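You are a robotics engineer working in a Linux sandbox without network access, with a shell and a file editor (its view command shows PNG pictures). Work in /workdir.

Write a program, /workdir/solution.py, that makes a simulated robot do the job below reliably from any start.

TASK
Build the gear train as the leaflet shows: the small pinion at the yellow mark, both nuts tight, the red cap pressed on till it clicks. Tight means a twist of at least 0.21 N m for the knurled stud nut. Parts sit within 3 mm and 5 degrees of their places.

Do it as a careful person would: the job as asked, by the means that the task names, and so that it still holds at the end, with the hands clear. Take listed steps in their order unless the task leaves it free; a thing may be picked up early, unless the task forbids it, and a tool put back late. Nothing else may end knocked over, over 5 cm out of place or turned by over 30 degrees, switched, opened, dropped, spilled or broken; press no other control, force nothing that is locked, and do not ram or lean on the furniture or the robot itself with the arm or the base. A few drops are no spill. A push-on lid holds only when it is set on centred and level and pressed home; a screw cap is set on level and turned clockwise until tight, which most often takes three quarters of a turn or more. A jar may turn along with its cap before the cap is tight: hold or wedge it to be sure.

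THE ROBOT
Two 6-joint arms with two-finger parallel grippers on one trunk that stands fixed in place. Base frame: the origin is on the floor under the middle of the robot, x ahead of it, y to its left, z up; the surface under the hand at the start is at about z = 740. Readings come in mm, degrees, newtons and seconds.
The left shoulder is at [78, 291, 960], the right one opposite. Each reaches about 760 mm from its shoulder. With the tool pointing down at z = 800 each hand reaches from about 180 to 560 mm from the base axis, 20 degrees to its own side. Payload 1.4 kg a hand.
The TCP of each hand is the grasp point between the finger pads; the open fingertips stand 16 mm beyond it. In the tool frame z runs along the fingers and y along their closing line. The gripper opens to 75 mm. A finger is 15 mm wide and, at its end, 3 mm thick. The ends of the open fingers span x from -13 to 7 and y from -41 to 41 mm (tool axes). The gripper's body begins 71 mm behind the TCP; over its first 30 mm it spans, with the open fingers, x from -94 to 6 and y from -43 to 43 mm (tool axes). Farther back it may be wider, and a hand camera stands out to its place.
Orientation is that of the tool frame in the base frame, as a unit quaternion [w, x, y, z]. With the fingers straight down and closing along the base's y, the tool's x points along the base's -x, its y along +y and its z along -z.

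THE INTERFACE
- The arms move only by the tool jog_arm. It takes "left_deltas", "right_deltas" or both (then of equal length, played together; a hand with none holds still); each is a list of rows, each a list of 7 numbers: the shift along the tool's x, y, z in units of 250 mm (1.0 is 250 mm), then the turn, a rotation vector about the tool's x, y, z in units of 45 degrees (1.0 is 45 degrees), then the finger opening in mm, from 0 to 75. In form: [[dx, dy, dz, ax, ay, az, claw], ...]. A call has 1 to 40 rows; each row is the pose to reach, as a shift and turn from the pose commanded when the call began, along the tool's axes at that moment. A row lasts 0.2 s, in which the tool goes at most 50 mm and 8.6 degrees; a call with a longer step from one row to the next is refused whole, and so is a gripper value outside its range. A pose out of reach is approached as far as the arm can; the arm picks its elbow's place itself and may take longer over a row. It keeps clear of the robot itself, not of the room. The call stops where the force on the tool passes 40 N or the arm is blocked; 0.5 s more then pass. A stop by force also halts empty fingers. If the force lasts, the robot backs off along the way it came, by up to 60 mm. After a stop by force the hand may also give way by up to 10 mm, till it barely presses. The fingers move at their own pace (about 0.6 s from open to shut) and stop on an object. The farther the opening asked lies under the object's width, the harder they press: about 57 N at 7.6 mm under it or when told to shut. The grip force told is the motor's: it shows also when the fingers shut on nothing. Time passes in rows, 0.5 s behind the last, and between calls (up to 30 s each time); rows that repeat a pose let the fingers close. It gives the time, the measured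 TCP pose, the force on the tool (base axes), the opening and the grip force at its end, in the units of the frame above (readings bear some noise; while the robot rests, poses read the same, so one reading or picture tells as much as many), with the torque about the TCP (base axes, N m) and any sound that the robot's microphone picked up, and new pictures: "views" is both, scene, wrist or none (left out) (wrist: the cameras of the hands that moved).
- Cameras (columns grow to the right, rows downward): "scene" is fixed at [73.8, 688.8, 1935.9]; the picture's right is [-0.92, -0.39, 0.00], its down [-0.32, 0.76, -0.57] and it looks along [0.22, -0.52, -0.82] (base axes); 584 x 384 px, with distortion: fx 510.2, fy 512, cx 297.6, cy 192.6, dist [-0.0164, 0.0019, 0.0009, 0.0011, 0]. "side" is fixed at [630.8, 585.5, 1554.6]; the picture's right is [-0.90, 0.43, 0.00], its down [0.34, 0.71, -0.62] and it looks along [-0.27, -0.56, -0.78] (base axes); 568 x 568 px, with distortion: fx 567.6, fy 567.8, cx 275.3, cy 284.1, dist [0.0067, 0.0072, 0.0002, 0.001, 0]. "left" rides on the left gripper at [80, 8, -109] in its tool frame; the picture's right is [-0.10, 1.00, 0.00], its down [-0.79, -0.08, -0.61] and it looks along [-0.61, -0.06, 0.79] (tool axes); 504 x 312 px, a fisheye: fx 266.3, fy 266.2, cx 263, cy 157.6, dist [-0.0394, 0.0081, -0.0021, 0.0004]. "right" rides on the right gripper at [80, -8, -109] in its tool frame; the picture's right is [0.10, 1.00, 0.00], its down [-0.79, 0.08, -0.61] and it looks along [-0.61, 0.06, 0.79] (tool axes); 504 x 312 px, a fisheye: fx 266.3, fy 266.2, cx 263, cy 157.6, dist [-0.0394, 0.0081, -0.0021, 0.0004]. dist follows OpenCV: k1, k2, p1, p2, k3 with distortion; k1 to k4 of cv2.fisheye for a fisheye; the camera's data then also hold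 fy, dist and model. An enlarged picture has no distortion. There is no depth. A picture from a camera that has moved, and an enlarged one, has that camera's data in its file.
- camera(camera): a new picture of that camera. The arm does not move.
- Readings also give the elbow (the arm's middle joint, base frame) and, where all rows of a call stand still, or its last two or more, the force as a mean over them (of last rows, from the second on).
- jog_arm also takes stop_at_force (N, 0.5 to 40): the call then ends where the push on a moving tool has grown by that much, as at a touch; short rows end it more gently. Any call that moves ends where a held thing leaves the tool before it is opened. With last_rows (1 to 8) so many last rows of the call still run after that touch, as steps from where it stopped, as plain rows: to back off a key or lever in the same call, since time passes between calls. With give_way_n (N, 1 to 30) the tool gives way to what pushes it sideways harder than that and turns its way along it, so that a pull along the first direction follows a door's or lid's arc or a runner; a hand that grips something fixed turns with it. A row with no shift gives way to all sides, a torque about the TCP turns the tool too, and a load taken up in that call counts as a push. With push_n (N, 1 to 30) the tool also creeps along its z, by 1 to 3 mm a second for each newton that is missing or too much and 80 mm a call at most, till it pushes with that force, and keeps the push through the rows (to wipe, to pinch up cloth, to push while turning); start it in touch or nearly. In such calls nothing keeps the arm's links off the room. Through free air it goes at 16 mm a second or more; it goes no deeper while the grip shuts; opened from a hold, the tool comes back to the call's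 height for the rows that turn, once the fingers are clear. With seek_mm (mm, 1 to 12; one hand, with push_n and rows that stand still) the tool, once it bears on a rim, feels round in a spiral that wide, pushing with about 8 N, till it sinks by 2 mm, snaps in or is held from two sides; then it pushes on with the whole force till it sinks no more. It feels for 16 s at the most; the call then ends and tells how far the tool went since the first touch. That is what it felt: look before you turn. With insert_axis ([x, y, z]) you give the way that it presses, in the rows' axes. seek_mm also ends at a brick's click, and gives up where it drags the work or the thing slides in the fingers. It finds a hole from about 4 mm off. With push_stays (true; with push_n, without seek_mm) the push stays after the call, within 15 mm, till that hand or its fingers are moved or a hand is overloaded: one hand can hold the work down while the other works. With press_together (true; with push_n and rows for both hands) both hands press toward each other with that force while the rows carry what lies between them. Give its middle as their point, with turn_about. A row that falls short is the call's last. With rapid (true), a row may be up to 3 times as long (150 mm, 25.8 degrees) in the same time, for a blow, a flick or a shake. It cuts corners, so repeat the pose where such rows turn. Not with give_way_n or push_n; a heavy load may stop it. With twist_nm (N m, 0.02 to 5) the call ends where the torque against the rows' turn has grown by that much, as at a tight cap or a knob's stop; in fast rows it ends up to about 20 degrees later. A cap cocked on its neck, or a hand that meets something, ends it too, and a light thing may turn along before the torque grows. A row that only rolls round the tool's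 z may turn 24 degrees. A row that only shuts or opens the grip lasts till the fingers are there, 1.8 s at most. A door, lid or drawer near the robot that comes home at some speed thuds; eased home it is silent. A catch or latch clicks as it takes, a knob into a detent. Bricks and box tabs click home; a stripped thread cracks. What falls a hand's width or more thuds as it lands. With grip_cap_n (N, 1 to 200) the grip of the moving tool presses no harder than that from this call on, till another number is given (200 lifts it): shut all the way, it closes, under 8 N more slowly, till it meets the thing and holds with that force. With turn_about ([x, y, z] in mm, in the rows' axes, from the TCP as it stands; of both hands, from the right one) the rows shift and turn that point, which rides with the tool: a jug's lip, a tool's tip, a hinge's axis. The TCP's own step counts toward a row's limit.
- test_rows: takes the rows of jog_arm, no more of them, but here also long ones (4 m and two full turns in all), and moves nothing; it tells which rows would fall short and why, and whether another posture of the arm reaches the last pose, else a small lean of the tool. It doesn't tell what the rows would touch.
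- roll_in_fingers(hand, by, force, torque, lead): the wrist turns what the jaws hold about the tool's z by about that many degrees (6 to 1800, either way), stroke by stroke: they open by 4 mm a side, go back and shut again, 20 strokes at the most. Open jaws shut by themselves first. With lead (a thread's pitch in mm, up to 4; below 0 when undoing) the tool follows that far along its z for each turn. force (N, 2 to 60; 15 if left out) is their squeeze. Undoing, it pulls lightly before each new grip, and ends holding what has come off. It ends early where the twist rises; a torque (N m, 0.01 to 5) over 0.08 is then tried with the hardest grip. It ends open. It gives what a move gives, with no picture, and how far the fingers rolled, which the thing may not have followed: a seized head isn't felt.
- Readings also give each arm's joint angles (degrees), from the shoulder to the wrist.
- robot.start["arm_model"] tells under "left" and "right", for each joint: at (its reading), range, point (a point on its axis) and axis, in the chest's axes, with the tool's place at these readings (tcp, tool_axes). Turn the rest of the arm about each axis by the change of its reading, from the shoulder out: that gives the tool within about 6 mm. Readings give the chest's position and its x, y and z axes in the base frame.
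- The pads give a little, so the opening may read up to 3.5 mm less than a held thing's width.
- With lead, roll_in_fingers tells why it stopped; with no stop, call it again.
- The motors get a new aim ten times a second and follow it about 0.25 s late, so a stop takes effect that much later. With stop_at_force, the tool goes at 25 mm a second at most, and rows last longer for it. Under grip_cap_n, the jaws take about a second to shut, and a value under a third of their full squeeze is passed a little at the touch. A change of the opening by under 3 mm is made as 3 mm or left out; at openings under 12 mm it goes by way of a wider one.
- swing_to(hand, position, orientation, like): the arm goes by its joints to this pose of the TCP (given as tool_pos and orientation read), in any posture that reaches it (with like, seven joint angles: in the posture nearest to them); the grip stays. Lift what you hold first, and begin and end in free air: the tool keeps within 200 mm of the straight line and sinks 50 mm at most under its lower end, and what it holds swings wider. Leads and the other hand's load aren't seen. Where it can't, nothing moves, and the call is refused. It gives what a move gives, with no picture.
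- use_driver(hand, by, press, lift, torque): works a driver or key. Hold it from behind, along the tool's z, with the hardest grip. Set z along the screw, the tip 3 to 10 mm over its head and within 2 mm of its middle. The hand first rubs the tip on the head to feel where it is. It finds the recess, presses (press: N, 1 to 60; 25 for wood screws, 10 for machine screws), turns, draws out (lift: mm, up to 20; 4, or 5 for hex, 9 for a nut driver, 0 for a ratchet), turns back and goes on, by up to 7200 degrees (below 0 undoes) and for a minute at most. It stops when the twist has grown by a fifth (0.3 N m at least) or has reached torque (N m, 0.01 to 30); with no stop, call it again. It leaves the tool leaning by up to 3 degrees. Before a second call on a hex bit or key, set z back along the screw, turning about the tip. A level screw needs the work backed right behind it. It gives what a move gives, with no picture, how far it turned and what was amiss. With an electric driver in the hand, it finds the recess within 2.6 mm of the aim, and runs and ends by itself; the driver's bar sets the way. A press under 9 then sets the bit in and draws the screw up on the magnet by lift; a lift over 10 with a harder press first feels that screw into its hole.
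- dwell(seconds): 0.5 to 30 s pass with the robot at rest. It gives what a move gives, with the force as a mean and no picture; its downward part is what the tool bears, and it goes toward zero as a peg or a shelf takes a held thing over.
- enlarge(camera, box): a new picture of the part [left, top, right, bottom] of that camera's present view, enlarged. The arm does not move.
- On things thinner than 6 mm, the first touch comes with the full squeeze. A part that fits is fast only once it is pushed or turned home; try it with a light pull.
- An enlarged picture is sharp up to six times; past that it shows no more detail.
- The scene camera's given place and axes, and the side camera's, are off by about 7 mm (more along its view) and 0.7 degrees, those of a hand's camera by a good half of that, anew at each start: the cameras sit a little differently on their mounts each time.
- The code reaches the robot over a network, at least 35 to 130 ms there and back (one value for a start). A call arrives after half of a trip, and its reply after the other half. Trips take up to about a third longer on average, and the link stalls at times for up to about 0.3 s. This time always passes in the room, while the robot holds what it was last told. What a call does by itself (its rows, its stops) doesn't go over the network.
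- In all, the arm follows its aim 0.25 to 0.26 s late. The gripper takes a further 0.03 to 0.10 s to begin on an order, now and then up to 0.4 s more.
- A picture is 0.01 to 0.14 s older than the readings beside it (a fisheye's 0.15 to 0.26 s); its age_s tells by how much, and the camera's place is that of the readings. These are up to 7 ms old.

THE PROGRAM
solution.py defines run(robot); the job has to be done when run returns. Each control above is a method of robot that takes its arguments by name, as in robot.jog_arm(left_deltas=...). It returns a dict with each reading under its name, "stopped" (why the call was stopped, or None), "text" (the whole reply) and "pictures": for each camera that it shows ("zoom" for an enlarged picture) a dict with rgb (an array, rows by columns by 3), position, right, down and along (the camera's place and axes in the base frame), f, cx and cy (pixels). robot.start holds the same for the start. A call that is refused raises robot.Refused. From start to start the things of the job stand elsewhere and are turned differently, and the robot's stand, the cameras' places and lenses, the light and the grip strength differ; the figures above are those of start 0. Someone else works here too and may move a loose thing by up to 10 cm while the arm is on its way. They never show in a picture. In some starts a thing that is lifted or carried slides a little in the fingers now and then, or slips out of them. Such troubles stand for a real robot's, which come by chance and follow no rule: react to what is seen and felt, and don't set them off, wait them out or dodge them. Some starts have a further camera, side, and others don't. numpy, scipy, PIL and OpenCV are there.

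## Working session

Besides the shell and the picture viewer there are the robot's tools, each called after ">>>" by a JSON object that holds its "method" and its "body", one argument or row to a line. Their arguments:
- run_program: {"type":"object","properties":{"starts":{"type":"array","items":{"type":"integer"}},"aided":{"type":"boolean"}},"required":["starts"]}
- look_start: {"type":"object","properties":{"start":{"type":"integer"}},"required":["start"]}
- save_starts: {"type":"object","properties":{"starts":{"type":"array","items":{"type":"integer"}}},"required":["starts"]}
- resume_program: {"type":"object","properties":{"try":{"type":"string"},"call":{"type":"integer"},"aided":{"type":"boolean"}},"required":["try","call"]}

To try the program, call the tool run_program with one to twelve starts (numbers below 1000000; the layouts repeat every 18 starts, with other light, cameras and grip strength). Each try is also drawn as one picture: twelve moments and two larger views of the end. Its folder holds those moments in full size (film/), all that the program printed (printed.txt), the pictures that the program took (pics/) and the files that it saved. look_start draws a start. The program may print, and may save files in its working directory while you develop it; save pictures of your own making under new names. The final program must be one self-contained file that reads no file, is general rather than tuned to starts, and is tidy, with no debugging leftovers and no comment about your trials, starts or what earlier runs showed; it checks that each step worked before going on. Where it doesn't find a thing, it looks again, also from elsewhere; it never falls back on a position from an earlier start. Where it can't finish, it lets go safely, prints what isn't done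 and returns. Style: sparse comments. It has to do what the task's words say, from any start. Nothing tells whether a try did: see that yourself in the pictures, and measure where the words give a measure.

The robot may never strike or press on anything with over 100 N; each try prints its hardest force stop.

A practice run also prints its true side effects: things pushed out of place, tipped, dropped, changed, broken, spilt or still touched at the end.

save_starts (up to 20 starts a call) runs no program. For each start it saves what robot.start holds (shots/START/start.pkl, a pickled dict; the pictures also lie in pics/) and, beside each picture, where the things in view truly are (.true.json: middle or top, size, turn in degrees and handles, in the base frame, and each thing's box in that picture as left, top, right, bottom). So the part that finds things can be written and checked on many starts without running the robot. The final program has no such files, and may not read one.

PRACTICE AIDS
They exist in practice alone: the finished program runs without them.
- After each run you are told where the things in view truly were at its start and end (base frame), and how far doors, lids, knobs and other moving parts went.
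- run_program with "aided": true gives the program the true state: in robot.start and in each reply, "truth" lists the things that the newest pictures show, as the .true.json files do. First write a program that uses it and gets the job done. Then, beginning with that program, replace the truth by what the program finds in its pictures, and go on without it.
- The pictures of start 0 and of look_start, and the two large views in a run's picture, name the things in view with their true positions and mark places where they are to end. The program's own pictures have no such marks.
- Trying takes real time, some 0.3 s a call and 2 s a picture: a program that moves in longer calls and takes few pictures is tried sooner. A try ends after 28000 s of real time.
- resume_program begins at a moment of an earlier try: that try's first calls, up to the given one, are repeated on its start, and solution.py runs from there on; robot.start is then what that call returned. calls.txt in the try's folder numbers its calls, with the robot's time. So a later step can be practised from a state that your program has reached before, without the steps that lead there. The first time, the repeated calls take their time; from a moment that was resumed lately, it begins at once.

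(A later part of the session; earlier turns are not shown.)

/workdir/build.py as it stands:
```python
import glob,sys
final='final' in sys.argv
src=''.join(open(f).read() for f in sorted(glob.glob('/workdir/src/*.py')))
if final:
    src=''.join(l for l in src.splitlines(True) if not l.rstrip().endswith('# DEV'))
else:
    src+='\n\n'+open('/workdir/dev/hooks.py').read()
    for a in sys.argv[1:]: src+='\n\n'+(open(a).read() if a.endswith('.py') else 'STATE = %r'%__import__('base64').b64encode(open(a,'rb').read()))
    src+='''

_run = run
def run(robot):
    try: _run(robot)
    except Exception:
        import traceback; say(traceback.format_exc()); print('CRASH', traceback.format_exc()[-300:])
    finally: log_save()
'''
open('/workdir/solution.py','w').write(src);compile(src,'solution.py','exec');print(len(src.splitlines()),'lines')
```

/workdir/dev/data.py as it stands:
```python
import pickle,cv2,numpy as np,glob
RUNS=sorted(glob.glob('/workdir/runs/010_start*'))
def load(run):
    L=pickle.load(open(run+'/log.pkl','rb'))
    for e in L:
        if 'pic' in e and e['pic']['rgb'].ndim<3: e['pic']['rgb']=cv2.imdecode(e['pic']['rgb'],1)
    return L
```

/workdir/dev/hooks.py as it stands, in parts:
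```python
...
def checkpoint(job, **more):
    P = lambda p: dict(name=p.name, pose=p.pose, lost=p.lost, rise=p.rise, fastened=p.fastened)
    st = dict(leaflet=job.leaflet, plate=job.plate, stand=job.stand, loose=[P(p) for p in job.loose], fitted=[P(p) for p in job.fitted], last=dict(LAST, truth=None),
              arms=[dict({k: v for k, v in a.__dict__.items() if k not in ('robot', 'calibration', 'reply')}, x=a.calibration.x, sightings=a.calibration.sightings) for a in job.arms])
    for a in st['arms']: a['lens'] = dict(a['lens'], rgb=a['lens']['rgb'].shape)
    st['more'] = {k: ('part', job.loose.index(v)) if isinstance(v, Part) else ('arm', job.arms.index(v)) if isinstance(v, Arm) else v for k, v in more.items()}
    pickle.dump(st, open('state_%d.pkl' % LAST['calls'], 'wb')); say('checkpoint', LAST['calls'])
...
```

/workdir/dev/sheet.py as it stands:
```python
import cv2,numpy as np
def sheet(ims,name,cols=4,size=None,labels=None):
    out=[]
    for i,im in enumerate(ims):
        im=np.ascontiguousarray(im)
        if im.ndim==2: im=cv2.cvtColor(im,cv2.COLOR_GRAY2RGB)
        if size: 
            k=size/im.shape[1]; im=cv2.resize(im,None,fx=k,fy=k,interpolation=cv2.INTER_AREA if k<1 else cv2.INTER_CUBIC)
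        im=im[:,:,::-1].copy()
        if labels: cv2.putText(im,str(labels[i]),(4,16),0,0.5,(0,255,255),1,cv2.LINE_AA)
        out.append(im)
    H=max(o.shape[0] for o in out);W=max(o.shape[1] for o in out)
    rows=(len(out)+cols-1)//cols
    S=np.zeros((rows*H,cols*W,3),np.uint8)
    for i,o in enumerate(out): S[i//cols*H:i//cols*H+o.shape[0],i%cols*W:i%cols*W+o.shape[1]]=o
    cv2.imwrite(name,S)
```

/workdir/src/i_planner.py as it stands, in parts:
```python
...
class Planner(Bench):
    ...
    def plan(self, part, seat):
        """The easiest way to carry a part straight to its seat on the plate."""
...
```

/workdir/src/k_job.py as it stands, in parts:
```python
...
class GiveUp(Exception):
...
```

>>> {"method": "run_program", "body": {
  "starts": [192,193,194,195,196,197,198,199,200,201,202,203]
}}

```text
start 192: the program ran to its end; ended at 1262 s after 575 calls; force stops 0; side effects: none; picture: runs/030_start192/film.png
truly, at the start (base frame, mm): bronze gear bush middle [564.0, 97.0, 761.0], turned 170.0 degrees; bronze gear bush middle [400.0, 381.0, 761.0], turned -96.0 degrees; bronze gear bush middle [352.0, 297.0, 761.0], turned -155.0 degrees; small pinion middle [351.0, 210.0, 746.0], turned -48.0 degrees; short spacer middle [617.0, 328.0, 746.0], turned -137.0 degrees; long spacer middle [511.0, 200.0, 752.0], turned -46.0 degrees; double gear middle [373.0, -235.0, 758.0], turned 90.0 degrees; brass gear middle [430.0, -368.0, 752.0], turned 159.0 degrees; orange tie bar middle [527.0, -202.0, 745.0], turned 90.0 degrees; knurled stud nut middle [599.0, 191.0, 749.0], turned 132.0 degrees; knurled stud nut middle [505.0, 352.0, 749.0], turned -17.0 degrees; red dust cap middle [596.0, -167.0, 748.0], turned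 -116.0 degrees; green gear quadrant middle [455.0, 50.0, 784.0], turned -90.0 degrees
truly, at the end (base frame, mm): bronze gear bush middle [455.0, -2.0, 783.0], turned 159.0 degrees; bronze gear bush middle [455.0, 50.0, 783.0], turned -135.0 degrees; bronze gear bush middle [455.0, 102.0, 783.0], turned -177.0 degrees; small pinion middle [455.0, 102.0, 772.0], turned -42.0 degrees; short spacer middle [455.0, -2.0, 772.0], turned 179.0 degrees; long spacer middle [455.0, 102.0, 790.0], turned -101.0 degrees; double gear middle [455.0, 50.0, 784.0], turned 135.0 degrees; brass gear middle [455.0, -2.0, 791.0], turned -134.0 degrees; orange tie bar middle [455.0, 50.0, 809.0], turned -90.0 degrees; knurled stud nut middle [455.0, -2.0, 823.0], turned 93.0 degrees; knurled stud nut middle [455.0, 102.0, 823.0], turned -67.0 degrees; red dust cap middle [455.0, 50.0, 822.0], turned -82.0 degrees; green gear quadrant middle [455.0, 50.0, 784.0], turned -90.0 degrees
The gear train is built.

start 193: the program ran to its end; ended at 1174 s after 532 calls; force stops 0; side effects: none; picture: runs/030_start193/film.png
truly, at the start (base frame, mm): bronze gear bush middle [460.0, 288.0, 761.0], turned 150.0 degrees; bronze gear bush middle [253.0, 132.0, 761.0], turned 161.0 degrees; bronze gear bush middle [224.0, 203.0, 761.0], turned 115.0 degrees; small pinion middle [343.0, 291.0, 746.0], turned 161.0 degrees; short spacer middle [450.0, 234.0, 746.0], turned 137.0 degrees; long spacer middle [435.0, 375.0, 752.0], turned -13.0 degrees; double gear middle [318.0, -107.0, 758.0], turned 176.0 degrees; brass gear middle [279.0, -222.0, 752.0], turned -58.0 degrees; orange tie bar middle [493.0, -36.0, 745.0], turned -79.0 degrees; knurled stud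 nut middle [532.0, 236.0, 749.0], turned 9.0 degrees; knurled stud nut middle [562.0, 358.0, 749.0], turned -108.0 degrees; red dust cap middle [407.0, -118.0, 748.0], turned -2.0 degrees; green gear quadrant middle [355.0, 100.0, 784.0], turned -90.0 degrees
truly, at the end (base frame, mm): bronze gear bush middle [355.0, 152.0, 783.0], turned 126.0 degrees; bronze gear bush middle [355.0, 100.0, 783.0], turned -157.0 degrees; bronze gear bush middle [355.0, 48.0, 783.0], turned 149.0 degrees; small pinion middle [355.0, 152.0, 772.0], turned 126.0 degrees; short spacer middle [355.0, 48.0, 772.0], turned 92.0 degrees; long spacer middle [355.0, 152.0, 790.0], turned -61.0 degrees; double gear middle [356.0, 100.0, 784.0], turned -149.0 degrees; brass gear middle [355.0, 48.0, 791.0], turned -59.0 degrees; orange tie bar middle [355.0, 100.0, 809.0], turned -90.0 degrees; knurled stud nut middle [355.0, 152.0, 823.0], turned -22.0 degrees; knurled stud nut middle [355.0, 48.0, 823.0], turned 179.0 degrees; red dust cap middle [355.0, 100.0, 822.0], turned 31.0 degrees; green gear quadrant middle [355.0, 100.0, 784.0], turned -90.0 degrees
The gear train is built.

start 194: the program ran to its end; ended at 1234 s after 547 calls; force stops 0; side effects: none; picture: runs/030_start194/film.png
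truly, at the start (base frame, mm): bronze gear bush middle [541.0, 38.0, 761.0], turned 110.0 degrees; bronze gear bush middle [344.0, 462.0, 761.0], turned 111.0 degrees; bronze gear bush middle [502.0, 287.0, 761.0], turned -73.0 degrees; small pinion middle [442.0, 402.0, 746.0], turned -97.0 degrees; short spacer middle [537.0, 374.0, 746.0], turned -24.0 degrees; long spacer middle [503.0, 170.0, 752.0], turned 45.0 degrees; double gear middle [422.0, -105.0, 758.0], turned -118.0 degrees; brass gear middle [366.0, -227.0, 752.0], turned -180.0 degrees; orange tie bar middle [540.0, -251.0, 745.0], turned -113.0 degrees; knurled stud nut middle [423.0, 280.0, 749.0], turned 136.0 degrees; knurled stud nut middle [345.0, 334.0, 749.0], turned -48.0 degrees; red dust cap middle [579.0, -41.0, 748.0], turned -150.0 degrees; green gear quadrant middle [405.0, 100.0, 784.0], turned -90.0 degrees
truly, at the end (base frame, mm): bronze gear bush middle [405.0, 48.0, 783.0], turned 100.0 degrees; bronze gear bush middle [405.0, 100.0, 783.0], turned 32.0 degrees; bronze gear bush middle [405.0, 152.0, 783.0], turned -97.0 degrees; small pinion middle [404.0, 152.0, 772.0], turned -129.0 degrees; short spacer middle [405.0, 48.0, 772.0], turned -86.0 degrees; long spacer middle [404.0, 152.0, 790.0], turned 28.0 degrees; double gear middle [406.0, 100.0, 784.0], turned -85.0 degrees; brass gear middle [405.0, 48.0, 791.0], turned -138.0 degrees; orange tie bar middle [405.0, 100.0, 809.0], turned -90.0 degrees; knurled stud nut middle [405.0, 152.0, 823.0], turned 96.0 degrees; knurled stud nut middle [405.0, 48.0, 823.0], turned -109.0 degrees; red dust cap middle [405.0, 100.0, 822.0], turned -116.0 degrees; green gear quadrant middle [405.0, 100.0, 784.0], turned -90.0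 degrees
The gear train is built.

start 195: the program ran to its end; ended at 1293 s after 579 calls; force stops 0; side effects: none; picture: runs/030_start195/film.png
truly, at the start (base frame, mm): bronze gear bush middle [456.0, 286.0, 761.0], turned 145.0 degrees; bronze gear bush middle [528.0, -8.0, 761.0], turned 88.0 degrees; bronze gear bush middle [540.0, 198.0, 761.0], turned 116.0 degrees; small pinion middle [331.0, 139.0, 746.0], turned -62.0 degrees; short spacer middle [321.0, -57.0, 746.0], turned 31.0 degrees; long spacer middle [329.0, 231.0, 752.0], turned 122.0 degrees; double gear middle [272.0, -224.0, 758.0], turned -164.0 degrees; brass gear middle [358.0, -465.0, 752.0], turned -133.0 degrees; orange tie bar middle [406.0, -261.0, 745.0], turned 95.0 degrees; knurled stud nut middle [484.0, 103.0, 749.0], turned -80.0 degrees; knurled stud nut middle [447.0, 193.0, 749.0], turned -42.0 degrees; red dust cap middle [557.0, -133.0, 748.0], turned 36.0 degrees; green gear quadrant middle [405.0, -50.0, 784.0], turned -90.0 degrees
truly, at the end (base frame, mm): bronze gear bush middle [405.0, 2.0, 783.0], turned 96.0 degrees; bronze gear bush middle [405.0, -102.0, 783.0], turned 98.0 degrees; bronze gear bush middle [405.0, -50.0, 783.0], turned 84.0 degrees; small pinion middle [405.0, 2.0, 772.0], turned -96.0 degrees; short spacer middle [405.0, -102.0, 772.0], turned 51.0 degrees; long spacer middle [405.0, 2.0, 790.0], turned 73.0 degrees; double gear middle [405.0, -50.0, 784.0], turned -170.0 degrees; brass gear middle [405.0, -102.0, 791.0], turned -49.0 degrees; orange tie bar middle [404.0, -50.0, 809.0], turned -90.0 degrees; knurled stud nut middle [405.0, -102.0, 823.0], turned -107.0 degrees; knurled stud nut middle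 [405.0, 2.0, 823.0], turned -92.0 degrees; red dust cap middle [405.0, -50.0, 822.0], turned 47.0 degrees; green gear quadrant middle [405.0, -50.0, 784.0], turned -90.0 degrees
fitting the bush: the bush is not where it was seen
fitting the tie bar: stopped in row 12 (right hand): the held thing left the tool; the comm
The gear train is built.

start 196: the program ran to its end; ended at 351 s after 153 calls; force stops 0; side effects: none; picture: runs/030_start196/film.png
truly, at the start (base frame, mm): bronze gear bush middle [346.0, 10.0, 761.0], turned -73.0 degrees; bronze gear bush middle [358.0, 250.0, 761.0], turned -131.0 degrees; bronze gear bush middle [419.0, 280.0, 761.0], turned 105.0 degrees; small pinion middle [567.0, 108.0, 746.0], turned -5.0 degrees; short spacer middle [572.0, -38.0, 746.0], turned 85.0 degrees; long spacer middle [543.0, 39.0, 752.0], turned -106.0 degrees; double gear middle [368.0, -265.0, 758.0], turned 60.0 degrees; brass gear middle [331.0, -419.0, 752.0], turned -5.0 degrees; orange tie bar middle [535.0, -428.0, 745.0], turned -67.0 degrees; knurled stud nut middle [394.0, 168.0, 749.0], turned 165.0 degrees; knurled stud nut middle [525.0, 184.0, 749.0], turned 75.0 degrees; red dust cap middle [582.0, -203.0, 748.0], turned -157.0 degrees; green gear quadrant middle [455.0, -50.0, 784.0], turned -90.0 degrees
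truly, at the end (base frame, mm): bronze gear bush middle [455.0, -50.0, 783.0], turned -85.0 degrees; bronze gear bush middle [455.0, 2.0, 783.0], turned -153.0 degrees; bronze gear bush middle [455.0, -102.0, 783.0], turned 59.0 degrees; small pinion middle [463.0, 23.0, 779.0], turned -64.0 degrees; short spacer middle [572.0, -38.0, 746.0], turned 85.0 degrees; long spacer middle [543.0, 39.0, 752.0], turned -106.0 degrees; double gear middle [368.0, -265.0, 758.0], turned 60.0 degrees; brass gear middle [331.0, -419.0, 752.0], turned -5.0 degrees; orange tie bar middle [535.0, -428.0, 745.0], turned -67.0 degrees; knurled stud nut middle [394.0, 168.0, 749.0], turned 165.0 degrees; knurled stud nut middle [525.0, 184.0, 749.0], turned 75.0 degrees; red dust cap middle [582.0, -203.0, 748.0], turned -157.0 degrees; green gear quadrant middle [455.0, -50.0, 784.0], turned -90.0 degrees
fitting the pinion: stopped in row 11 (left hand): the held thing left the tool; the comma
Stopped: the pinion is out of reach. Not fitted: pinion, short spacer, double gear, long spacer, brass gear, tie bar, nut, nut, cap.

start 197: the program ran to its end; ended at 1292 s after 591 calls; force stops 0; side effects: none; picture: runs/030_start197/film.png
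truly, at the start (base frame, mm): bronze gear bush middle [310.0, 22.0, 761.0], turned 69.0 degrees; bronze gear bush middle [527.0, -17.0, 761.0], turned 179.0 degrees; bronze gear bush middle [576.0, 86.0, 761.0], turned 155.0 degrees; small pinion middle [350.0, 179.0, 746.0], turned -146.0 degrees; short spacer middle [539.0, 289.0, 746.0], turned -29.0 degrees; long spacer middle [568.0, 171.0, 752.0], turned 44.0 degrees; double gear middle [360.0, -180.0, 758.0], turned 95.0 degrees; brass gear middle [307.0, -304.0, 752.0], turned 106.0 degrees; orange tie bar middle [485.0, -372.0, 745.0], turned -121.0 degrees; knurled stud nut middle [553.0, 33.0, 749.0], turned -164.0 degrees; knurled stud nut middle [516.0, 189.0, 749.0], turned 21.0 degrees; red dust cap middle [512.0, -232.0, 748.0], turned 34.0 degrees; green gear quadrant middle [405.0, 0.0, 784.0], turned -90.0 degrees; leaflet middle [727.0, -114.0, 873.0], turned -92.0 degrees
truly, at the end (base frame, mm): bronze gear bush middle [405.0, 52.0, 783.0], turned 91.0 degrees; bronze gear bush middle [405.0, 0.0, 783.0], turned -165.0 degrees; bronze gear bush middle [405.0, -52.0, 783.0], turned 134.0 degrees; small pinion middle [405.0, 52.0, 772.0], turned -161.0 degrees; short spacer middle [405.0, -52.0, 772.0], turned -75.0 degrees; long spacer middle [405.0, 52.0, 790.0], turned 5.0 degrees; double gear middle [405.0, 0.0, 784.0], turned 137.0 degrees; brass gear middle [405.0, -52.0, 791.0], turned 144.0 degrees; orange tie bar middle [405.0, 0.0, 809.0], turned -90.0 degrees; knurled stud nut middle [405.0, -52.0, 823.0], turned 155.0 degrees; knurled stud nut middle [405.0, 52.0, 823.0], turned -17.0 degrees; red dust cap middle [405.0, 0.0, 822.0], turned 68.0 degrees
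The gear train is built.

start 198: the program ran to its end; ended at 1225 s after 549 calls; force stops 0; side effects: none; picture: runs/030_start198/film.png
truly, at the start (base frame, mm): bronze gear bush middle [651.0, 208.0, 761.0], turned -5.0 degrees; bronze gear bush middle [290.0, 99.0, 761.0], turned 170.0 degrees; bronze gear bush middle [586.0, -30.0, 761.0], turned -147.0 degrees; small pinion middle [442.0, 255.0, 746.0], turned 151.0 degrees; short spacer middle [475.0, 367.0, 746.0], turned 38.0 degrees; long spacer middle [269.0, 290.0, 752.0], turned -169.0 degrees; double gear middle [280.0, -184.0, 758.0], turned -4.0 degrees; brass gear middle [434.0, -398.0, 752.0], turned -122.0 degrees; orange tie bar middle [317.0, -391.0, 745.0], turned 94.0 degrees; knurled stud nut middle [444.0, 195.0, 749.0], turned -113.0 degrees; knurled stud nut middle [398.0, 139.0, 749.0], turned 160.0 degrees; red dust cap middle [503.0, -255.0, 748.0], turned -89.0 degrees; green gear quadrant middle [405.0, -50.0, 784.0], turned -90.0 degrees
truly, at the end (base frame, mm): bronze gear bush middle [405.0, -102.0, 783.0], turned -57.0 degrees; bronze gear bush middle [405.0, 2.0, 783.0], turned 171.0 degrees; bronze gear bush middle [405.0, -50.0, 783.0], turned -157.0 degrees; small pinion middle [405.0, 2.0, 772.0], turned 159.0 degrees; short spacer middle [405.0, -102.0, 772.0], turned -36.0 degrees; long spacer middle [405.0, 2.0, 790.0], turned -146.0 degrees; double gear middle [405.0, -50.0, 784.0], turned -4.0 degrees; brass gear middle [405.0, -102.0, 791.0], turned -63.0 degrees; orange tie bar middle [405.0, -50.0, 809.0], turned -90.0 degrees; knurled stud nut middle [405.0, 2.0, 823.0], turned -165.0 degrees; knurled stud nut middle [405.0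, -102.0, 823.0], turned 123.0 degrees; red dust cap middle [405.0, -50.0, 822.0], turned -67.0 degrees; green gear quadrant middle [405.0, -50.0, 784.0], turned -90.0 degrees
The gear train is built.

start 199: the program ran to its end; ended at 1239 s after 552 calls; force stops 0; side effects: none; picture: runs/030_start199/film.png
truly, at the start (base frame, mm): bronze gear bush middle [243.0, 338.0, 761.0], turned -56.0 degrees; bronze gear bush middle [254.0, 77.0, 761.0], turned -40.0 degrees; bronze gear bush middle [253.0, 285.0, 761.0], turned 18.0 degrees; small pinion middle [338.0, 226.0, 746.0], turned 132.0 degrees; short spacer middle [450.0, 16.0, 746.0], turned -11.0 degrees; long spacer middle [461.0, 121.0, 752.0], turned 171.0 degrees; double gear middle [294.0, -203.0, 758.0], turned -141.0 degrees; brass gear middle [291.0, -344.0, 752.0], turned -7.0 degrees; orange tie bar middle [398.0, -276.0, 745.0], turned -87.0 degrees; knurled stud nut middle [507.0, 161.0, 749.0], turned -91.0 degrees; knurled stud nut middle [416.0, 237.0, 749.0], turned 2.0 degrees; red dust cap middle [471.0, -198.0, 748.0], turned -13.0 degrees; green gear quadrant middle [355.0, 0.0, 784.0], turned -90.0 degrees; leaflet middle [600.0, -97.0, 873.0], turned -90.0 degrees
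truly, at the end (base frame, mm): bronze gear bush middle [355.0, -52.0, 783.0], turned -172.0 degrees; bronze gear bush middle [355.0, 52.0, 783.0], turned -30.0 degrees; bronze gear bush middle [355.0, 0.0, 783.0], turned 32.0 degrees; small pinion middle [355.0, 52.0, 772.0], turned 105.0 degrees; short spacer middle [355.0, -52.0, 772.0], turned -22.0 degrees; long spacer middle [355.0, 52.0, 790.0], turned 137.0 degrees; double gear middle [355.0, 0.0, 784.0], turned -111.0 degrees; brass gear middle [355.0, -52.0, 791.0], turned 102.0 degrees; orange tie bar middle [355.0, 0.0, 809.0], turned -90.0 degrees; knurled stud nut middle [355.0, -52.0, 823.0], turned -118.0 degrees; knurled stud nut middle [355.0, 52.0, 823.0], turned -96.0 degrees; red dust cap middle [355.0, 0.0, 822.0], turned 32.0 degrees; leaflet middle [600.0, -97.0, 873.0], turned -90.0 degrees; green gear quadrant middle [355.0, 0.0, 784.0], turned -90.0 degrees
fitting the bush: the bush does not lie in the hand as it should
fitting the nut: the nut lies otherwise than planned for
The gear train is built.

start 200: the program ran to its end; ended at 1278 s after 564 calls; force stops 0; side effects: none; picture: runs/030_start200/film.png
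truly, at the start (base frame, mm): bronze gear bush middle [494.0, 247.0, 761.0], turned -113.0 degrees; bronze gear bush middle [343.0, -48.0, 761.0], turned -175.0 degrees; bronze gear bush middle [339.0, 235.0, 761.0], turned 116.0 degrees; small pinion middle [352.0, 126.0, 746.0], turned 57.0 degrees; short spacer middle [325.0, -1.0, 746.0], turned 36.0 degrees; long spacer middle [545.0, 40.0, 752.0], turned -24.0 degrees; double gear middle [418.0, -194.0, 758.0], turned -146.0 degrees; brass gear middle [453.0, -397.0, 752.0], turned 41.0 degrees; orange tie bar middle [550.0, -131.0, 745.0], turned -82.0 degrees; knurled stud nut middle [429.0, 162.0, 749.0], turned -55.0 degrees; knurled stud nut middle [711.0, 283.0, 749.0], turned -127.0 degrees; red dust cap middle [562.0, -260.0, 748.0], turned -75.0 degrees; green gear quadrant middle [455.0, 0.0, 784.0], turned -90.0 degrees
truly, at the end (base frame, mm): bronze gear bush middle [455.0, 52.0, 783.0], turned -137.0 degrees; bronze gear bush middle [455.0, -52.0, 783.0], turned 173.0 degrees; bronze gear bush middle [455.0, 0.0, 783.0], turned 96.0 degrees; small pinion middle [455.0, 52.0, 772.0], turned 65.0 degrees; short spacer middle [455.0, -52.0, 772.0], turned 24.0 degrees; long spacer middle [455.0, 52.0, 790.0], turned -24.0 degrees; double gear middle [455.0, 0.0, 784.0], turned -113.0 degrees; brass gear middle [455.0, -52.0, 791.0], turned 106.0 degrees; orange tie bar middle [455.0, 0.0, 809.0], turned -91.0 degrees; knurled stud nut middle [455.0, 52.0, 823.0], turned -81.0 degrees; knurled stud nut middle [455.0, -52.0, 823.0], turned -175.0 degrees; red dust cap middle [455.0, 0.0, 822.0], turned -42.0 degrees
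The gear train is built.

start 201: the program ran to its end; ended at 1259 s after 564 calls; force stops 0; side effects: none; picture: runs/030_start201/film.png
truly, at the start (base frame, mm): bronze gear bush middle [461.0, -35.0, 761.0], turned -62.0 degrees; bronze gear bush middle [191.0, -104.0, 761.0], turned 16.0 degrees; bronze gear bush middle [287.0, 239.0, 761.0], turned 84.0 degrees; small pinion middle [329.0, 61.0, 746.0], turned 67.0 degrees; short spacer middle [388.0, -21.0, 746.0], turned -89.0 degrees; long spacer middle [430.0, 233.0, 752.0], turned 33.0 degrees; double gear middle [237.0, -287.0, 758.0], turned -177.0 degrees; brass gear middle [259.0, -453.0, 752.0], turned -117.0 degrees; orange tie bar middle [445.0, -422.0, 745.0], turned -139.0 degrees; knurled stud nut middle [388.0, 177.0, 749.0], turned -135.0 degrees; knurled stud nut middle [476.0, 20.0, 749.0], turned -107.0 degrees; red dust cap middle [409.0, -273.0, 748.0], turned 81.0 degrees; green gear quadrant middle [305.0, -100.0, 784.0], turned -90.0 degrees; leaflet middle [657.0, -73.0, 873.0], turned -95.0 degrees
truly, at the end (base frame, mm): bronze gear bush middle [305.0, -48.0, 783.0], turned -52.0 degrees; bronze gear bush middle [305.0, -152.0, 783.0], turned 13.0 degrees; bronze gear bush middle [305.0, -100.0, 783.0], turned 59.0 degrees; small pinion middle [305.0, -47.0, 772.0], turned 65.0 degrees; short spacer middle [305.0, -152.0, 772.0], turned -58.0 degrees; long spacer middle [305.0, -48.0, 790.0], turned -14.0 degrees; double gear middle [305.0, -100.0, 784.0], turned -43.0 degrees; brass gear middle [305.0, -152.0, 791.0], turned 14.0 degrees; orange tie bar middle [305.0, -100.0, 809.0], turned -90.0 degrees; knurled stud nut middle [305.0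, -48.0, 823.0], turned 176.0 degrees; knurled stud nut middle [305.0, -152.0, 823.0], turned -123.0 degrees; red dust cap middle [305.0, -100.0, 822.0], turned 114.0 degrees; green gear quadrant middle [305.0, -100.0, 784.0], turned -90.0 degrees
The gear train is built.

start 202: the program ran to its end; ended at 1235 s after 559 calls; force stops 0; side effects: none; picture: runs/030_start202/film.png
truly, at the start (base frame, mm): bronze gear bush middle [594.0, 261.0, 761.0], turned 93.0 degrees; bronze gear bush middle [312.0, -21.0, 761.0], turned -85.0 degrees; bronze gear bush middle [302.0, 179.0, 761.0], turned -141.0 degrees; small pinion middle [528.0, 64.0, 746.0], turned 143.0 degrees; short spacer middle [256.0, 232.0, 746.0], turned 6.0 degrees; long spacer middle [507.0, 276.0, 752.0], turned -58.0 degrees; double gear middle [335.0, -245.0, 758.0], turned -66.0 degrees; brass gear middle [414.0, -373.0, 752.0], turned -173.0 degrees; orange tie bar middle [556.0, -382.0, 745.0], turned -153.0 degrees; knurled stud nut middle [596.0, 17.0, 749.0], turned -129.0 degrees; knurled stud nut middle [511.0, 128.0, 749.0], turned 104.0 degrees; red dust cap middle [566.0, -171.0, 748.0], turned -19.0 degrees; green gear quadrant middle [405.0, -50.0, 784.0], turned -90.0 degrees
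truly, at the end (base frame, mm): bronze gear bush middle [405.0, -102.0, 783.0], turned 27.0 degrees; bronze gear bush middle [405.0, -50.0, 783.0], turned -114.0 degrees; bronze gear bush middle [405.0, 2.0, 783.0], turned -154.0 degrees; small pinion middle [405.0, 2.0, 772.0], turned 103.0 degrees; short spacer middle [405.0, -102.0, 772.0], turned 20.0 degrees; long spacer middle [405.0, 2.0, 790.0], turned -130.0 degrees; double gear middle [405.0, -50.0, 784.0], turned -9.0 degrees; brass gear middle [405.0, -102.0, 791.0], turned -91.0 degrees; orange tie bar middle [405.0, -50.0, 809.0], turned -90.0 degrees; knurled stud nut middle [405.0, -102.0, 823.0], turned -147.0 degrees; knurled stud nut middle [405.0, 2.0, 823.0], turned 66.0 degrees; red dust cap middle [405.0, -50.0, 822.0], turned 2.0 degrees; green gear quadrant middle [405.0, -50.0, 784.0], turned -90.0 degrees
The gear train is built.

start 203: the program ran to its end; ended at 1265 s after 579 calls; force stops 0; side effects: none; picture: runs/030_start203/film.png
truly, at the start (base frame, mm): bronze gear bush middle [256.0, 78.0, 761.0], turned -109.0 degrees; bronze gear bush middle [257.0, 370.0, 761.0], turned 12.0 degrees; bronze gear bush middle [416.0, 450.0, 761.0], turned 21.0 degrees; small pinion middle [257.0, 158.0, 746.0], turned -83.0 degrees; short spacer middle [343.0, 244.0, 746.0], turned 66.0 degrees; long spacer middle [449.0, 116.0, 752.0], turned 9.0 degrees; double gear middle [257.0, -238.0, 758.0], turned 8.0 degrees; brass gear middle [245.0, -384.0, 752.0], turned -88.0 degrees; orange tie bar middle [482.0, -88.0, 745.0], turned -126.0 degrees; knurled stud nut middle [448.0, 172.0, 749.0], turned 112.0 degrees; knurled stud nut middle [418.0, 245.0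, 749.0], turned -113.0 degrees; red dust cap middle [436.0, -201.0, 748.0], turned 133.0 degrees; green gear quadrant middle [355.0, 0.0, 784.0], turned -90.0 degrees; leaflet middle [706.0, 20.0, 873.0], turned -100.0 degrees
truly, at the end (base frame, mm): bronze gear bush middle [355.0, 0.0, 783.0], turned -87.0 degrees; bronze gear bush middle [355.0, -52.0, 783.0], turned -57.0 degrees; bronze gear bush middle [355.0, 52.0, 783.0], turned -41.0 degrees; small pinion middle [355.0, 52.0, 772.0], turned -67.0 degrees; short spacer middle [355.0, -52.0, 772.0], turned 32.0 degrees; long spacer middle [355.0, 52.0, 790.0], turned -13.0 degrees; double gear middle [355.0, 0.0, 784.0], turned 6.0 degrees; brass gear middle [355.0, -52.0, 791.0], turned 42.0 degrees; orange tie bar middle [355.0, 0.0, 809.0], turned -90.0 degrees; knurled stud nut middle [355.0, -52.0, 823.0], turned 71.0 degrees; knurled stud nut middle [355.0, 52.0, 823.0], turned -155.0 degrees; red dust cap middle [355.0, 0.0, 822.0], turned 167.0 degrees; green gear quadrant middle [355.0, 0.0, 784.0], turned -90.0 degrees
fitting the bush: stopped in row 19 (left hand): the held thing left the tool; the comma
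fitting the bush: the bush was missed
fitting the bush: the bush is not where it was seen
The gear train is built.
```

View /workdir/runs/030_start196/film.png

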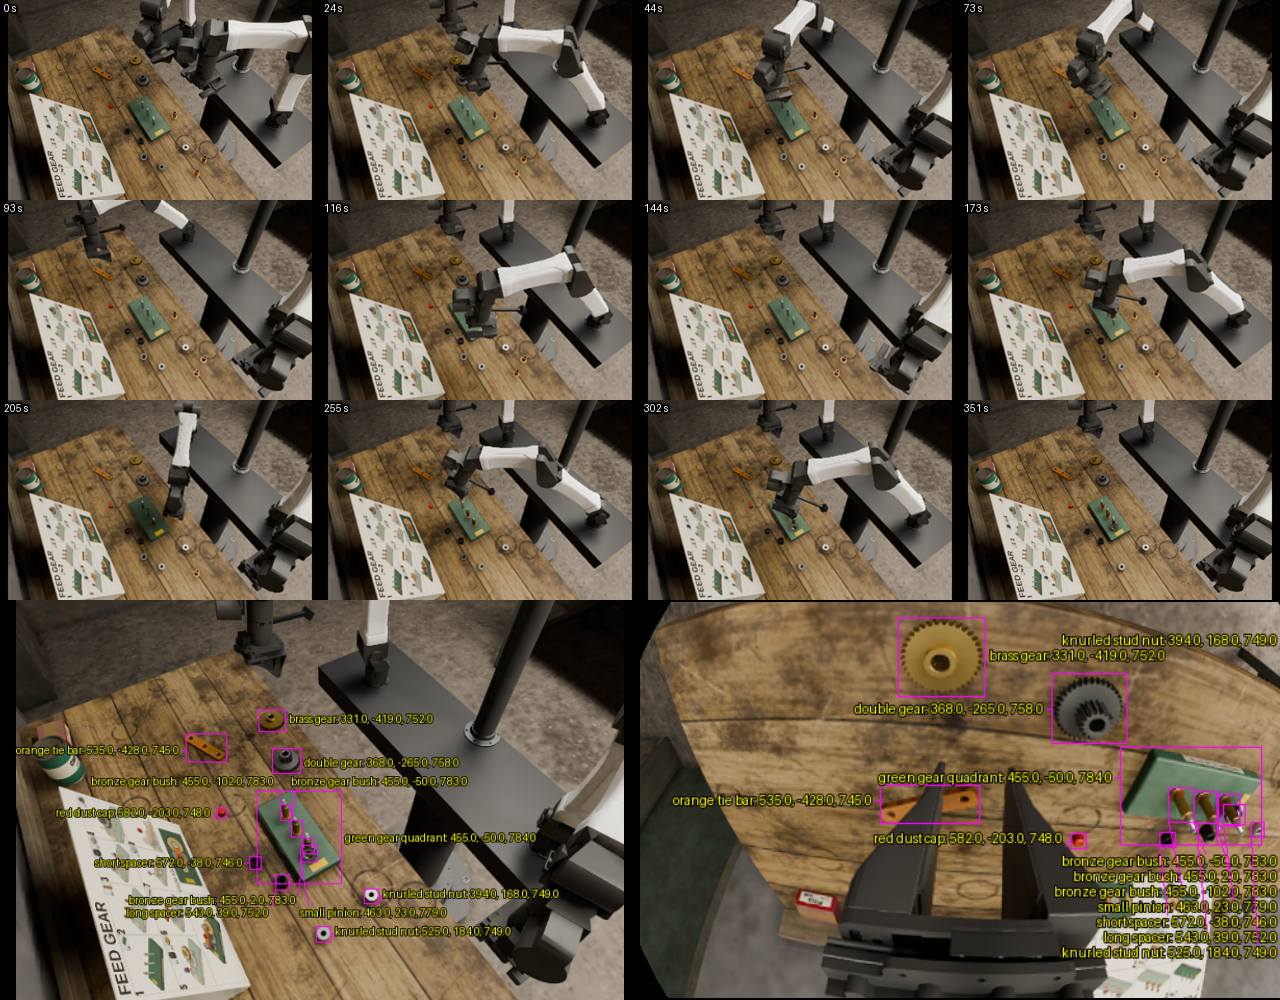

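```bash
cd /workdir; cp solution.py dev/final_v1.py; ls runs/030_start196 runs/030_start196/pics | tail -30; tail -32 runs/030_start196/calls.txt; cat dev/hooks.py; cat dev/lib.py; cat dev/x6.py
```

```text
144_zoom.json
144_zoom.png
146_zoom.json
146_zoom.png
147_zoom.json
147_zoom.png
149_zoom.json
149_zoom.png
150_zoom.json
150_zoom.png
157_zoom.json
157_zoom.png
158_zoom.json
158_zoom.png
161_zoom.json
161_zoom.png
172_zoom.json
172_zoom.png
173_zoom.json
173_zoom.png
178_zoom.json
178_zoom.png
179_zoom.json
179_zoom.png
183_zoom.json
183_zoom.png
184_zoom.json
184_zoom.png
186_zoom.json
186_zoom.png
122 270.2 s jog_arm
123 274.2 s jog_arm
124 275.8 s jog_arm
125 277.2 s jog_arm
126 278.8 s jog_arm
127 278.9 s enlarge
128 279.0 s enlarge
129 285.5 s jog_arm
130 285.6 s enlarge
131 288.7 s jog_arm
132 291.5 s jog_arm
133 293.9 s jog_arm
134 295.7 s jog_arm
135 298.9 s jog_arm
136 300.5 s jog_arm
137 301.8 s jog_arm
138 306.4 s jog_arm
139 312.8 s jog_arm
140 312.9 s enlarge
141 313.0 s enlarge
142 318.1 s jog_arm
143 318.9 s swing_to
144 325.3 s jog_arm
145 325.4 s enlarge
146 325.5 s enlarge
147 330.8 s jog_arm
148 337.1 s jog_arm
149 337.1 s enlarge
150 337.8 s enlarge
151 343.8 s jog_arm
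152 343.9 s enlarge
153 350.5 s jog_arm
import pickle
np.set_printoptions(precision=2, suppress=True, linewidth=200)
LOG, TXT = [], []
def say(*a):
    t = LAST.get('time', 0)
    TXT.append('%5.0f c%d p%d ' % (t, LAST.get('calls', 0), LAST.get('pics', 0)) + ' '.join('%.2f' % x if isinstance(x, (float, np.floating)) else str(x) for x in a))
    open('trace.txt', 'a').write(TXT[-1] + '\n')
LAST = {}
def log_move(arm, options):
    r = arm.reply; LAST['time'] = r['time']; LAST['calls'] = LAST.get('calls', 0) + 1
    extra = [l for l in r['text'].split('\n') if l.strip() and not l.startswith(('time', 'left_', 'right_', 'chest', 'left joints', 'right joints', 'truth'))]
    LOG.append(dict(kind='move', arm=arm.name, time=r['time'], q=arm.q, command=arm.command, claw=arm.claw, opening=arm.opening, force=arm.force, torque=r[arm.name + '_torque'], grasp=r[arm.name + '_grasp_force'], extra=extra, options=options, stopped=r['stopped']))
    if r['stopped'] or extra: say('  reply', arm.name, r['stopped'], [e[:250] for e in extra])
def log_picture(arm, reply):
    p = dict(reply['pictures']['zoom']); p['rgb'] = cv2.imencode('.png', p['rgb'])[1]; LAST['pics'] = LAST.get('pics', 0) + 1; LAST['calls'] = LAST.get('calls', 0) + 1
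    LAST['truth'] = reply.get('truth')
    LOG.append(dict(kind='zoom', n=LAST['pics'], arm=arm.name, time=LAST.get('time'), pic=p, q=arm.q, tool=arm.pose, mount=arm.mount, opening=arm.opening, truth=reply.get('truth'), fits=[]))
def log_fit(name, T, hiders=(), back=1, **more):
    Z = [e for e in LOG if e['kind'] == 'zoom']
    for e in Z[-back:]: e['fits'].append((name, T, more))
def log_save(): pickle.dump(LOG, open('log.pkl', 'wb'))
NAME = {'bronze gear bush': 'bush', 'small pinion': 'pinion', 'short spacer': 'short spacer', 'long spacer': 'long spacer', 'double gear': 'double gear', 'brass gear': 'brass gear', 'orange tie bar': 'tie bar', 'knurled stud nut': 'nut', 'red dust cap': 'cap'}
def log_survey(bench, found):
    LOG.append(dict(kind='survey', found=[(p.name, p.pose, p.score) for p in found], kept=[(p.name, p.pose, p.score) for p in bench.loose], plate=bench.plate))
    say('survey', len(bench.loose), ' '.join('%s %.0f,%.0f %.2f;' % (p.name, *p.place[:2], p.score) for p in bench.loose))
def checkpoint(job, **more):
    P = lambda p: dict(name=p.name, pose=p.pose, lost=p.lost, rise=p.rise, fastened=p.fastened)
    st = dict(leaflet=job.leaflet, plate=job.plate, stand=job.stand, loose=[P(p) for p in job.loose], fitted=[P(p) for p in job.fitted], last=dict(LAST, truth=None),
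              arms=[dict({k: v for k, v in a.__dict__.items() if k not in ('robot', 'calibration', 'reply')}, x=a.calibration.x, sightings=a.calibration.sightings) for a in job.arms])
    for a in st['arms']: a['lens'] = dict(a['lens'], rgb=a['lens']['rgb'].shape)
    st['more'] = {k: ('part', job.loose.index(v)) if isinstance(v, Part) else ('arm', job.arms.index(v)) if isinstance(v, Arm) else v for k, v in more.items()}
    pickle.dump(st, open('state_%d.pkl' % LAST['calls'], 'wb')); say('checkpoint', LAST['calls'])
def restore(robot, blob):
    import base64
    st = pickle.loads(base64.b64decode(blob)); job = Job.__new__(Job); job.plate_lost = False; job.attempts = []; job.leaflet = st.get('leaflet', frame([900, 0, TABLE])); job.stand = st.get('stand', stand_blocks(frame([900, 0, 0]), 215)); LAST.update(st['last'])
    def P(d): p = Part(d['name'], d['pose']); p.__dict__.update(d); return p
    job.plate, job.loose, job.fitted, job.arms = st['plate'], [P(d) for d in st['loose']], [P(d) for d in st['fitted']], []
    for d in st['arms']:
        a = Arm.__new__(Arm); a.clicked = False; a.holding = 0; a.__dict__.update(d); a.robot = robot; a.stand = job.stand; a.calibration = Calibration(a.side); a.calibration.x, a.calibration.sightings = d['x'], d['sightings']
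        a.lens['rgb'] = np.zeros(a.lens['rgb']); a.reply = robot.start; job.arms.append(a)
    return job, {k: (job.loose if v[0] == 'part' else job.arms)[v[1]] if isinstance(v, tuple) else v for k, v in st['more'].items()}
def log_start(robot): LOG.append(dict(kind='start', truth=robot.start.get('truth')))
def quick(robot):
    b = Job(robot); truth = robot.start['truth']
    LOG.append(dict(kind='start', truth=truth))
    b.find_cameras(); b.find_plate(); b.calibrate_arms(); b.find_leaflet()
    C = [t['centre'] for t in truth if 'quad' in t['name']][0]; G = frame([*b.plate[:2, 3], 0], b.plate[:3, :3]) @ inv(frame([*C[:2], 0]))
    b.loose = [Part(NAME[t['name']], G @ frame([*t['centre'][:2], TABLE], rot(2, t['yaw'] * DEG))) for t in truth if t['name'] in NAME]
    b.G = G
    return b

import sys;sys.path.insert(0,'/workdir/dev')
import glob,time,pickle
for _f in sorted(glob.glob('/workdir/src/*.py')): exec(compile(open(_f).read(),_f,'exec'))
from data import load,RUNS
from sheet import sheet
np.set_printoptions(precision=2,suppress=True,linewidth=170)
def camT(pic):
    M=np.c_[pic['right'],pic['down'],pic['along']];U,_,V=np.linalg.svd(M);return frame(pic['position'],U@V)
def nominal_mount(side):
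    M=np.c_[[-0.1*side,1,0],[-0.79,-0.08*side,-0.61],[-0.61,-0.06*side,0.79]];U,_,V=np.linalg.svd(M);return frame([80,8*side,-109],U@V)
def draw(view,items,k=1.,gamma=.7,reach=None,im=None):
    if im is None: im=cv2.resize((255*(view.rgb/255.)**gamma).astype(np.uint8),None,fx=k,fy=k,interpolation=cv2.INTER_CUBIC)
    for shape,T,hiders in items:
        E=seen_edges(view,shape,T,hiders)
        if not len(E): continue
        u,n=in_picture(view,E,T);m,_,good=find_edges(view,E,T,reach or .5);r=np.abs(((u-m)*n).sum(1));sc=view.pixels_per_mm(apply(T,E[:,:3]))
        for p,g,e,s in zip((u+.5)*k-.5,good,r,sc):
            cv2.circle(im,tuple(int(v*16) for v in p),16,(255,0,0) if not g else (0,255,255) if e<max(.9,.25*s) else (255,0,255),-1,cv2.LINE_AA,4)
    return im
NAME={'bronze gear bush':'bush','small pinion':'pinion','short spacer':'short spacer','long spacer':'long spacer','double gear':'double gear','brass gear':'brass gear','orange tie bar':'tie bar','knurled stud nut':'nut','red dust cap':'cap'}
def runs(n): return sorted(glob.glob('/workdir/runs/%03d_start*'%n))
def raw(run): return pickle.load(open(run+'/log.pkl','rb'))
def view_of(e):
    p=dict(e['pic'])
    if p['rgb'].ndim<3: p['rgb']=cv2.imdecode(p['rgb'],1)
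    return View(p,e['tool']@e['mount'])
def say(*a): pass
def log_fit(*a,**k): pass
class FakeArm:
    def __init__(s,e,views): s.pose=e['tool'];s.opening=e['opening'];s.views=list(views);s.fingers=(Fingers(s.opening),s.pose)
    def view(s,*a): return view_of(s.views.pop(0))
def run(robot):
    b = quick(robot); rng = np.random.default_rng(int(robot.start['left_tool_pos'][0] * 10))
    seat = frame([0, 0, 4], rot(2, -90 * DEG))
    for part in [p for p in b.loose if p.name not in ('double gear', 'brass gear', 'pinion')][1:]:
        try:
            holds = b.holds(part, range(10, 40, 5))
            if not holds: continue
            plan = holds[0]; arm = plan.arm; held = b.pick(part, plan)
            if rng.random() < 0.3: spot = apply(b.plate, [rng.uniform(-60, 60), rng.uniform(-110, 110), 90])
            else: spot = b.free_spots(part)[int(rng.integers(5, 40))] + UP * rng.uniform(50, 80)
            R = tool_axes(bearing(arm, spot), (40 if part.name == 'tie bar' else 60) * DEG) @ rot(0, rng.uniform(-.5, .5))
            T = frame(spot - R @ held[:3, 3], R)
            b.carry(arm, part, held, T); arm.go(T); arm.grip(75); b.in_hand, arm.load = None, 0.0
            part.pose = frame([*spot[:2], TABLE]); say('DROPPED', part.name, spot)
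        except Setback as e:
            print(part.name, 'drop', e); b.in_hand = None; b.recover(); continue
        story = []
        def act():
            if part.lost:
                if not b.find_again(part, 0): raise GiveUp('not found')
                t = min([t for t in LAST['truth'] if NAME.get(t['name']) == part.name] or [dict(centre=[0, 0, 0], tilt=-1)], key=lambda t: norm(apply(b.G, t['centre']) - part.middle))
                story.append('l%d/%d e%.0f' % (lean(part.pose) / DEG, t['tilt'], norm(apply(b.G, t['centre']) - part.middle))); say('FOUND', story[-1])
            if lean(part.pose) < 4 * DEG and not b.over_plate(part.middle, 5): return True
            who, plan = part, b.staging(part, seat)
            if plan.cost == np.inf: who, plan = b.making_room(part)
            if plan.cost == np.inf: raise GiveUp('no hold')
            say("STAGE", who.name, plan.cost, plan.arm.name, plan.gap, plan.place[:3, 3], lean(who.pose) / DEG, lean(plan.place @ inv(plan.pick) @ who.pose) / DEG)
            story.append('>%d' % (lean(plan.place @ inv(plan.pick) @ who.pose) / DEG))
            b.set_down(plan.arm, who, b.pick(who, plan), plan.place)
        try: b.recover(); b.persist(part.name, act, 8)
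        except GiveUp as e: story.append(str(e))
        print(part.name, ' '.join(story))
```

```bash
cd /workdir; python - <<'E'
import cv2,numpy as np
ims=[cv2.resize(cv2.imread('runs/030_start196/pics/%s_zoom.png'%n),(480,480)) for n in ('172','173','178','183','184','186')]
cv2.imwrite('pics/a.png',np.vstack([np.hstack(ims[:3]),np.hstack(ims[3:])]))
E
```

```text
(no output)
```

View /workdir/pics/a.png

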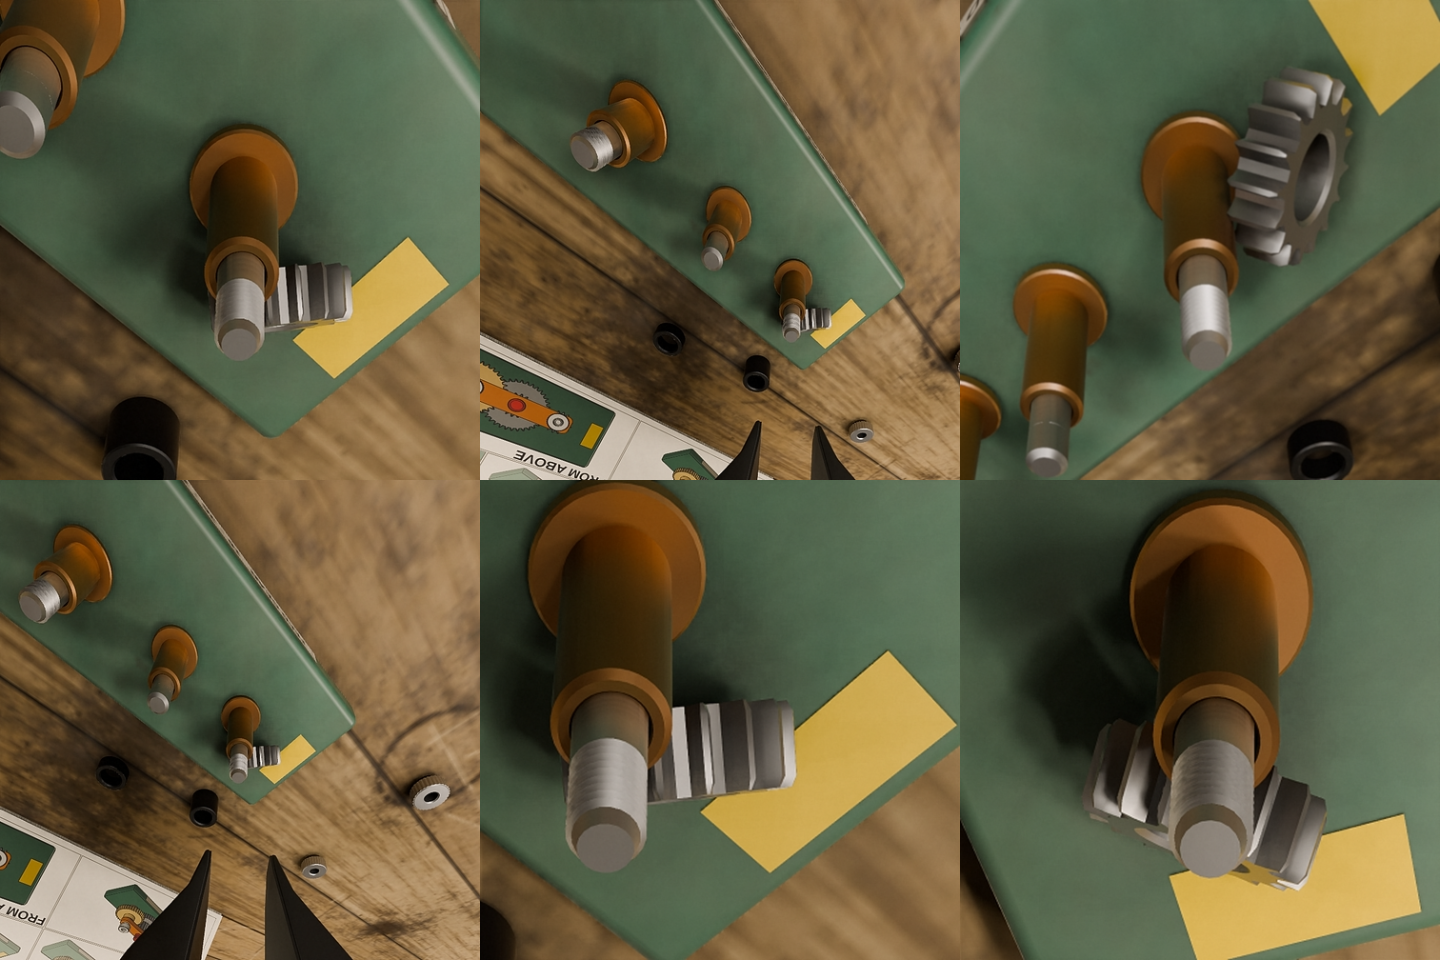

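```bash
cd /workdir; python - <<'E'
p='src/k_job.py';s=open(p).read()
old='''        if plan.cost == np.inf:
            raise GiveUp(f"the {name} is out of reach")
'''
new='''        if plan.cost == np.inf:
            checkpoint(self, part=part)  # DEV
            raise GiveUp(f"the {name} is out of reach")
'''
assert old in s
open(p,'w').write(s.replace(old,new))
E
python build.py; cat dev/t57.py
```

```text
2095 lines
from t24 import *
rng=np.random.default_rng(int(sys.argv[1]))
for k in range(int(sys.argv[1]),18,2):
  for step,a in ((0,97),(4,90),(6,90),(9,90),(9,180),(11,180)):
    if rng.random()<.5: continue
    b=bench(k)
    for name,stud,z in STEPS[:step]:
        p=[p for p in b.loose if p.name==name]
        if p: b.loose.remove(p[0])
        b.fitted.append(Part(name,frame([0,52*stud,z],rot(2,-90*DEG))))
    name,stud,z=STEPS[step];seat=frame([0,52*stud,z],rot(2,-90*DEG));part=[p for p in b.loose if p.name==name]
    if not part: continue
    part=part[0]
    while True:
        xy=part.place+(b.plate[:3,3]-part.place)*rng.random()+rng.normal(0,50,3);xy[2]=Plate.level if b.over_plate(xy,-5) else TABLE
        T=resting(part.shape,rot(2,rng.uniform(0,6.3))@rot(1,a*DEG),xy)
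        if clearance(apply(T,part.shape.skin)+UP*.5,b.blocks(part))>0: break
    part.pose=T;out='%d %s %d at %s:'%(k,name,a,np.round(xy));t0=time.time()
    for it in range(6):
        pl=b.plan(part,seat)
        if pl.arm: out+=' OK %.0f'%pl.cost;break
        who=part;st=b.staging(part,seat)
        if not st.arm: who,st=b.making_room(part)
        if not st.arm: out+=' FAIL';break
        V=st.place@inv(st.pick)@who.pose;R,off=righted(who.name,V[:3,:3]);ends=abs((inv(who.pose)@st.pick)[2,1])>.7
        tl2=lambda T:np.arctan2(-T[2,0],-T[2,2])/DEG
        out+=' [%s%s%s gap%.0f t%.0f>%.0f l%.0f c%.0f]'%('' if who is part else who.name+' ',st.arm.name[0],' ends'*int(ends),st.gap-who.kind.span(inv(who.pose)@st.pick),tl2(st.pick),tl2(st.place),lean(V)/DEG,st.cost)
        who.pose=resting(who.shape,R,np.r_[middle_of(who.shape,V)[:2],TABLE])
    print(out,'%.0fs'%(time.time()-t0),flush=True)
```

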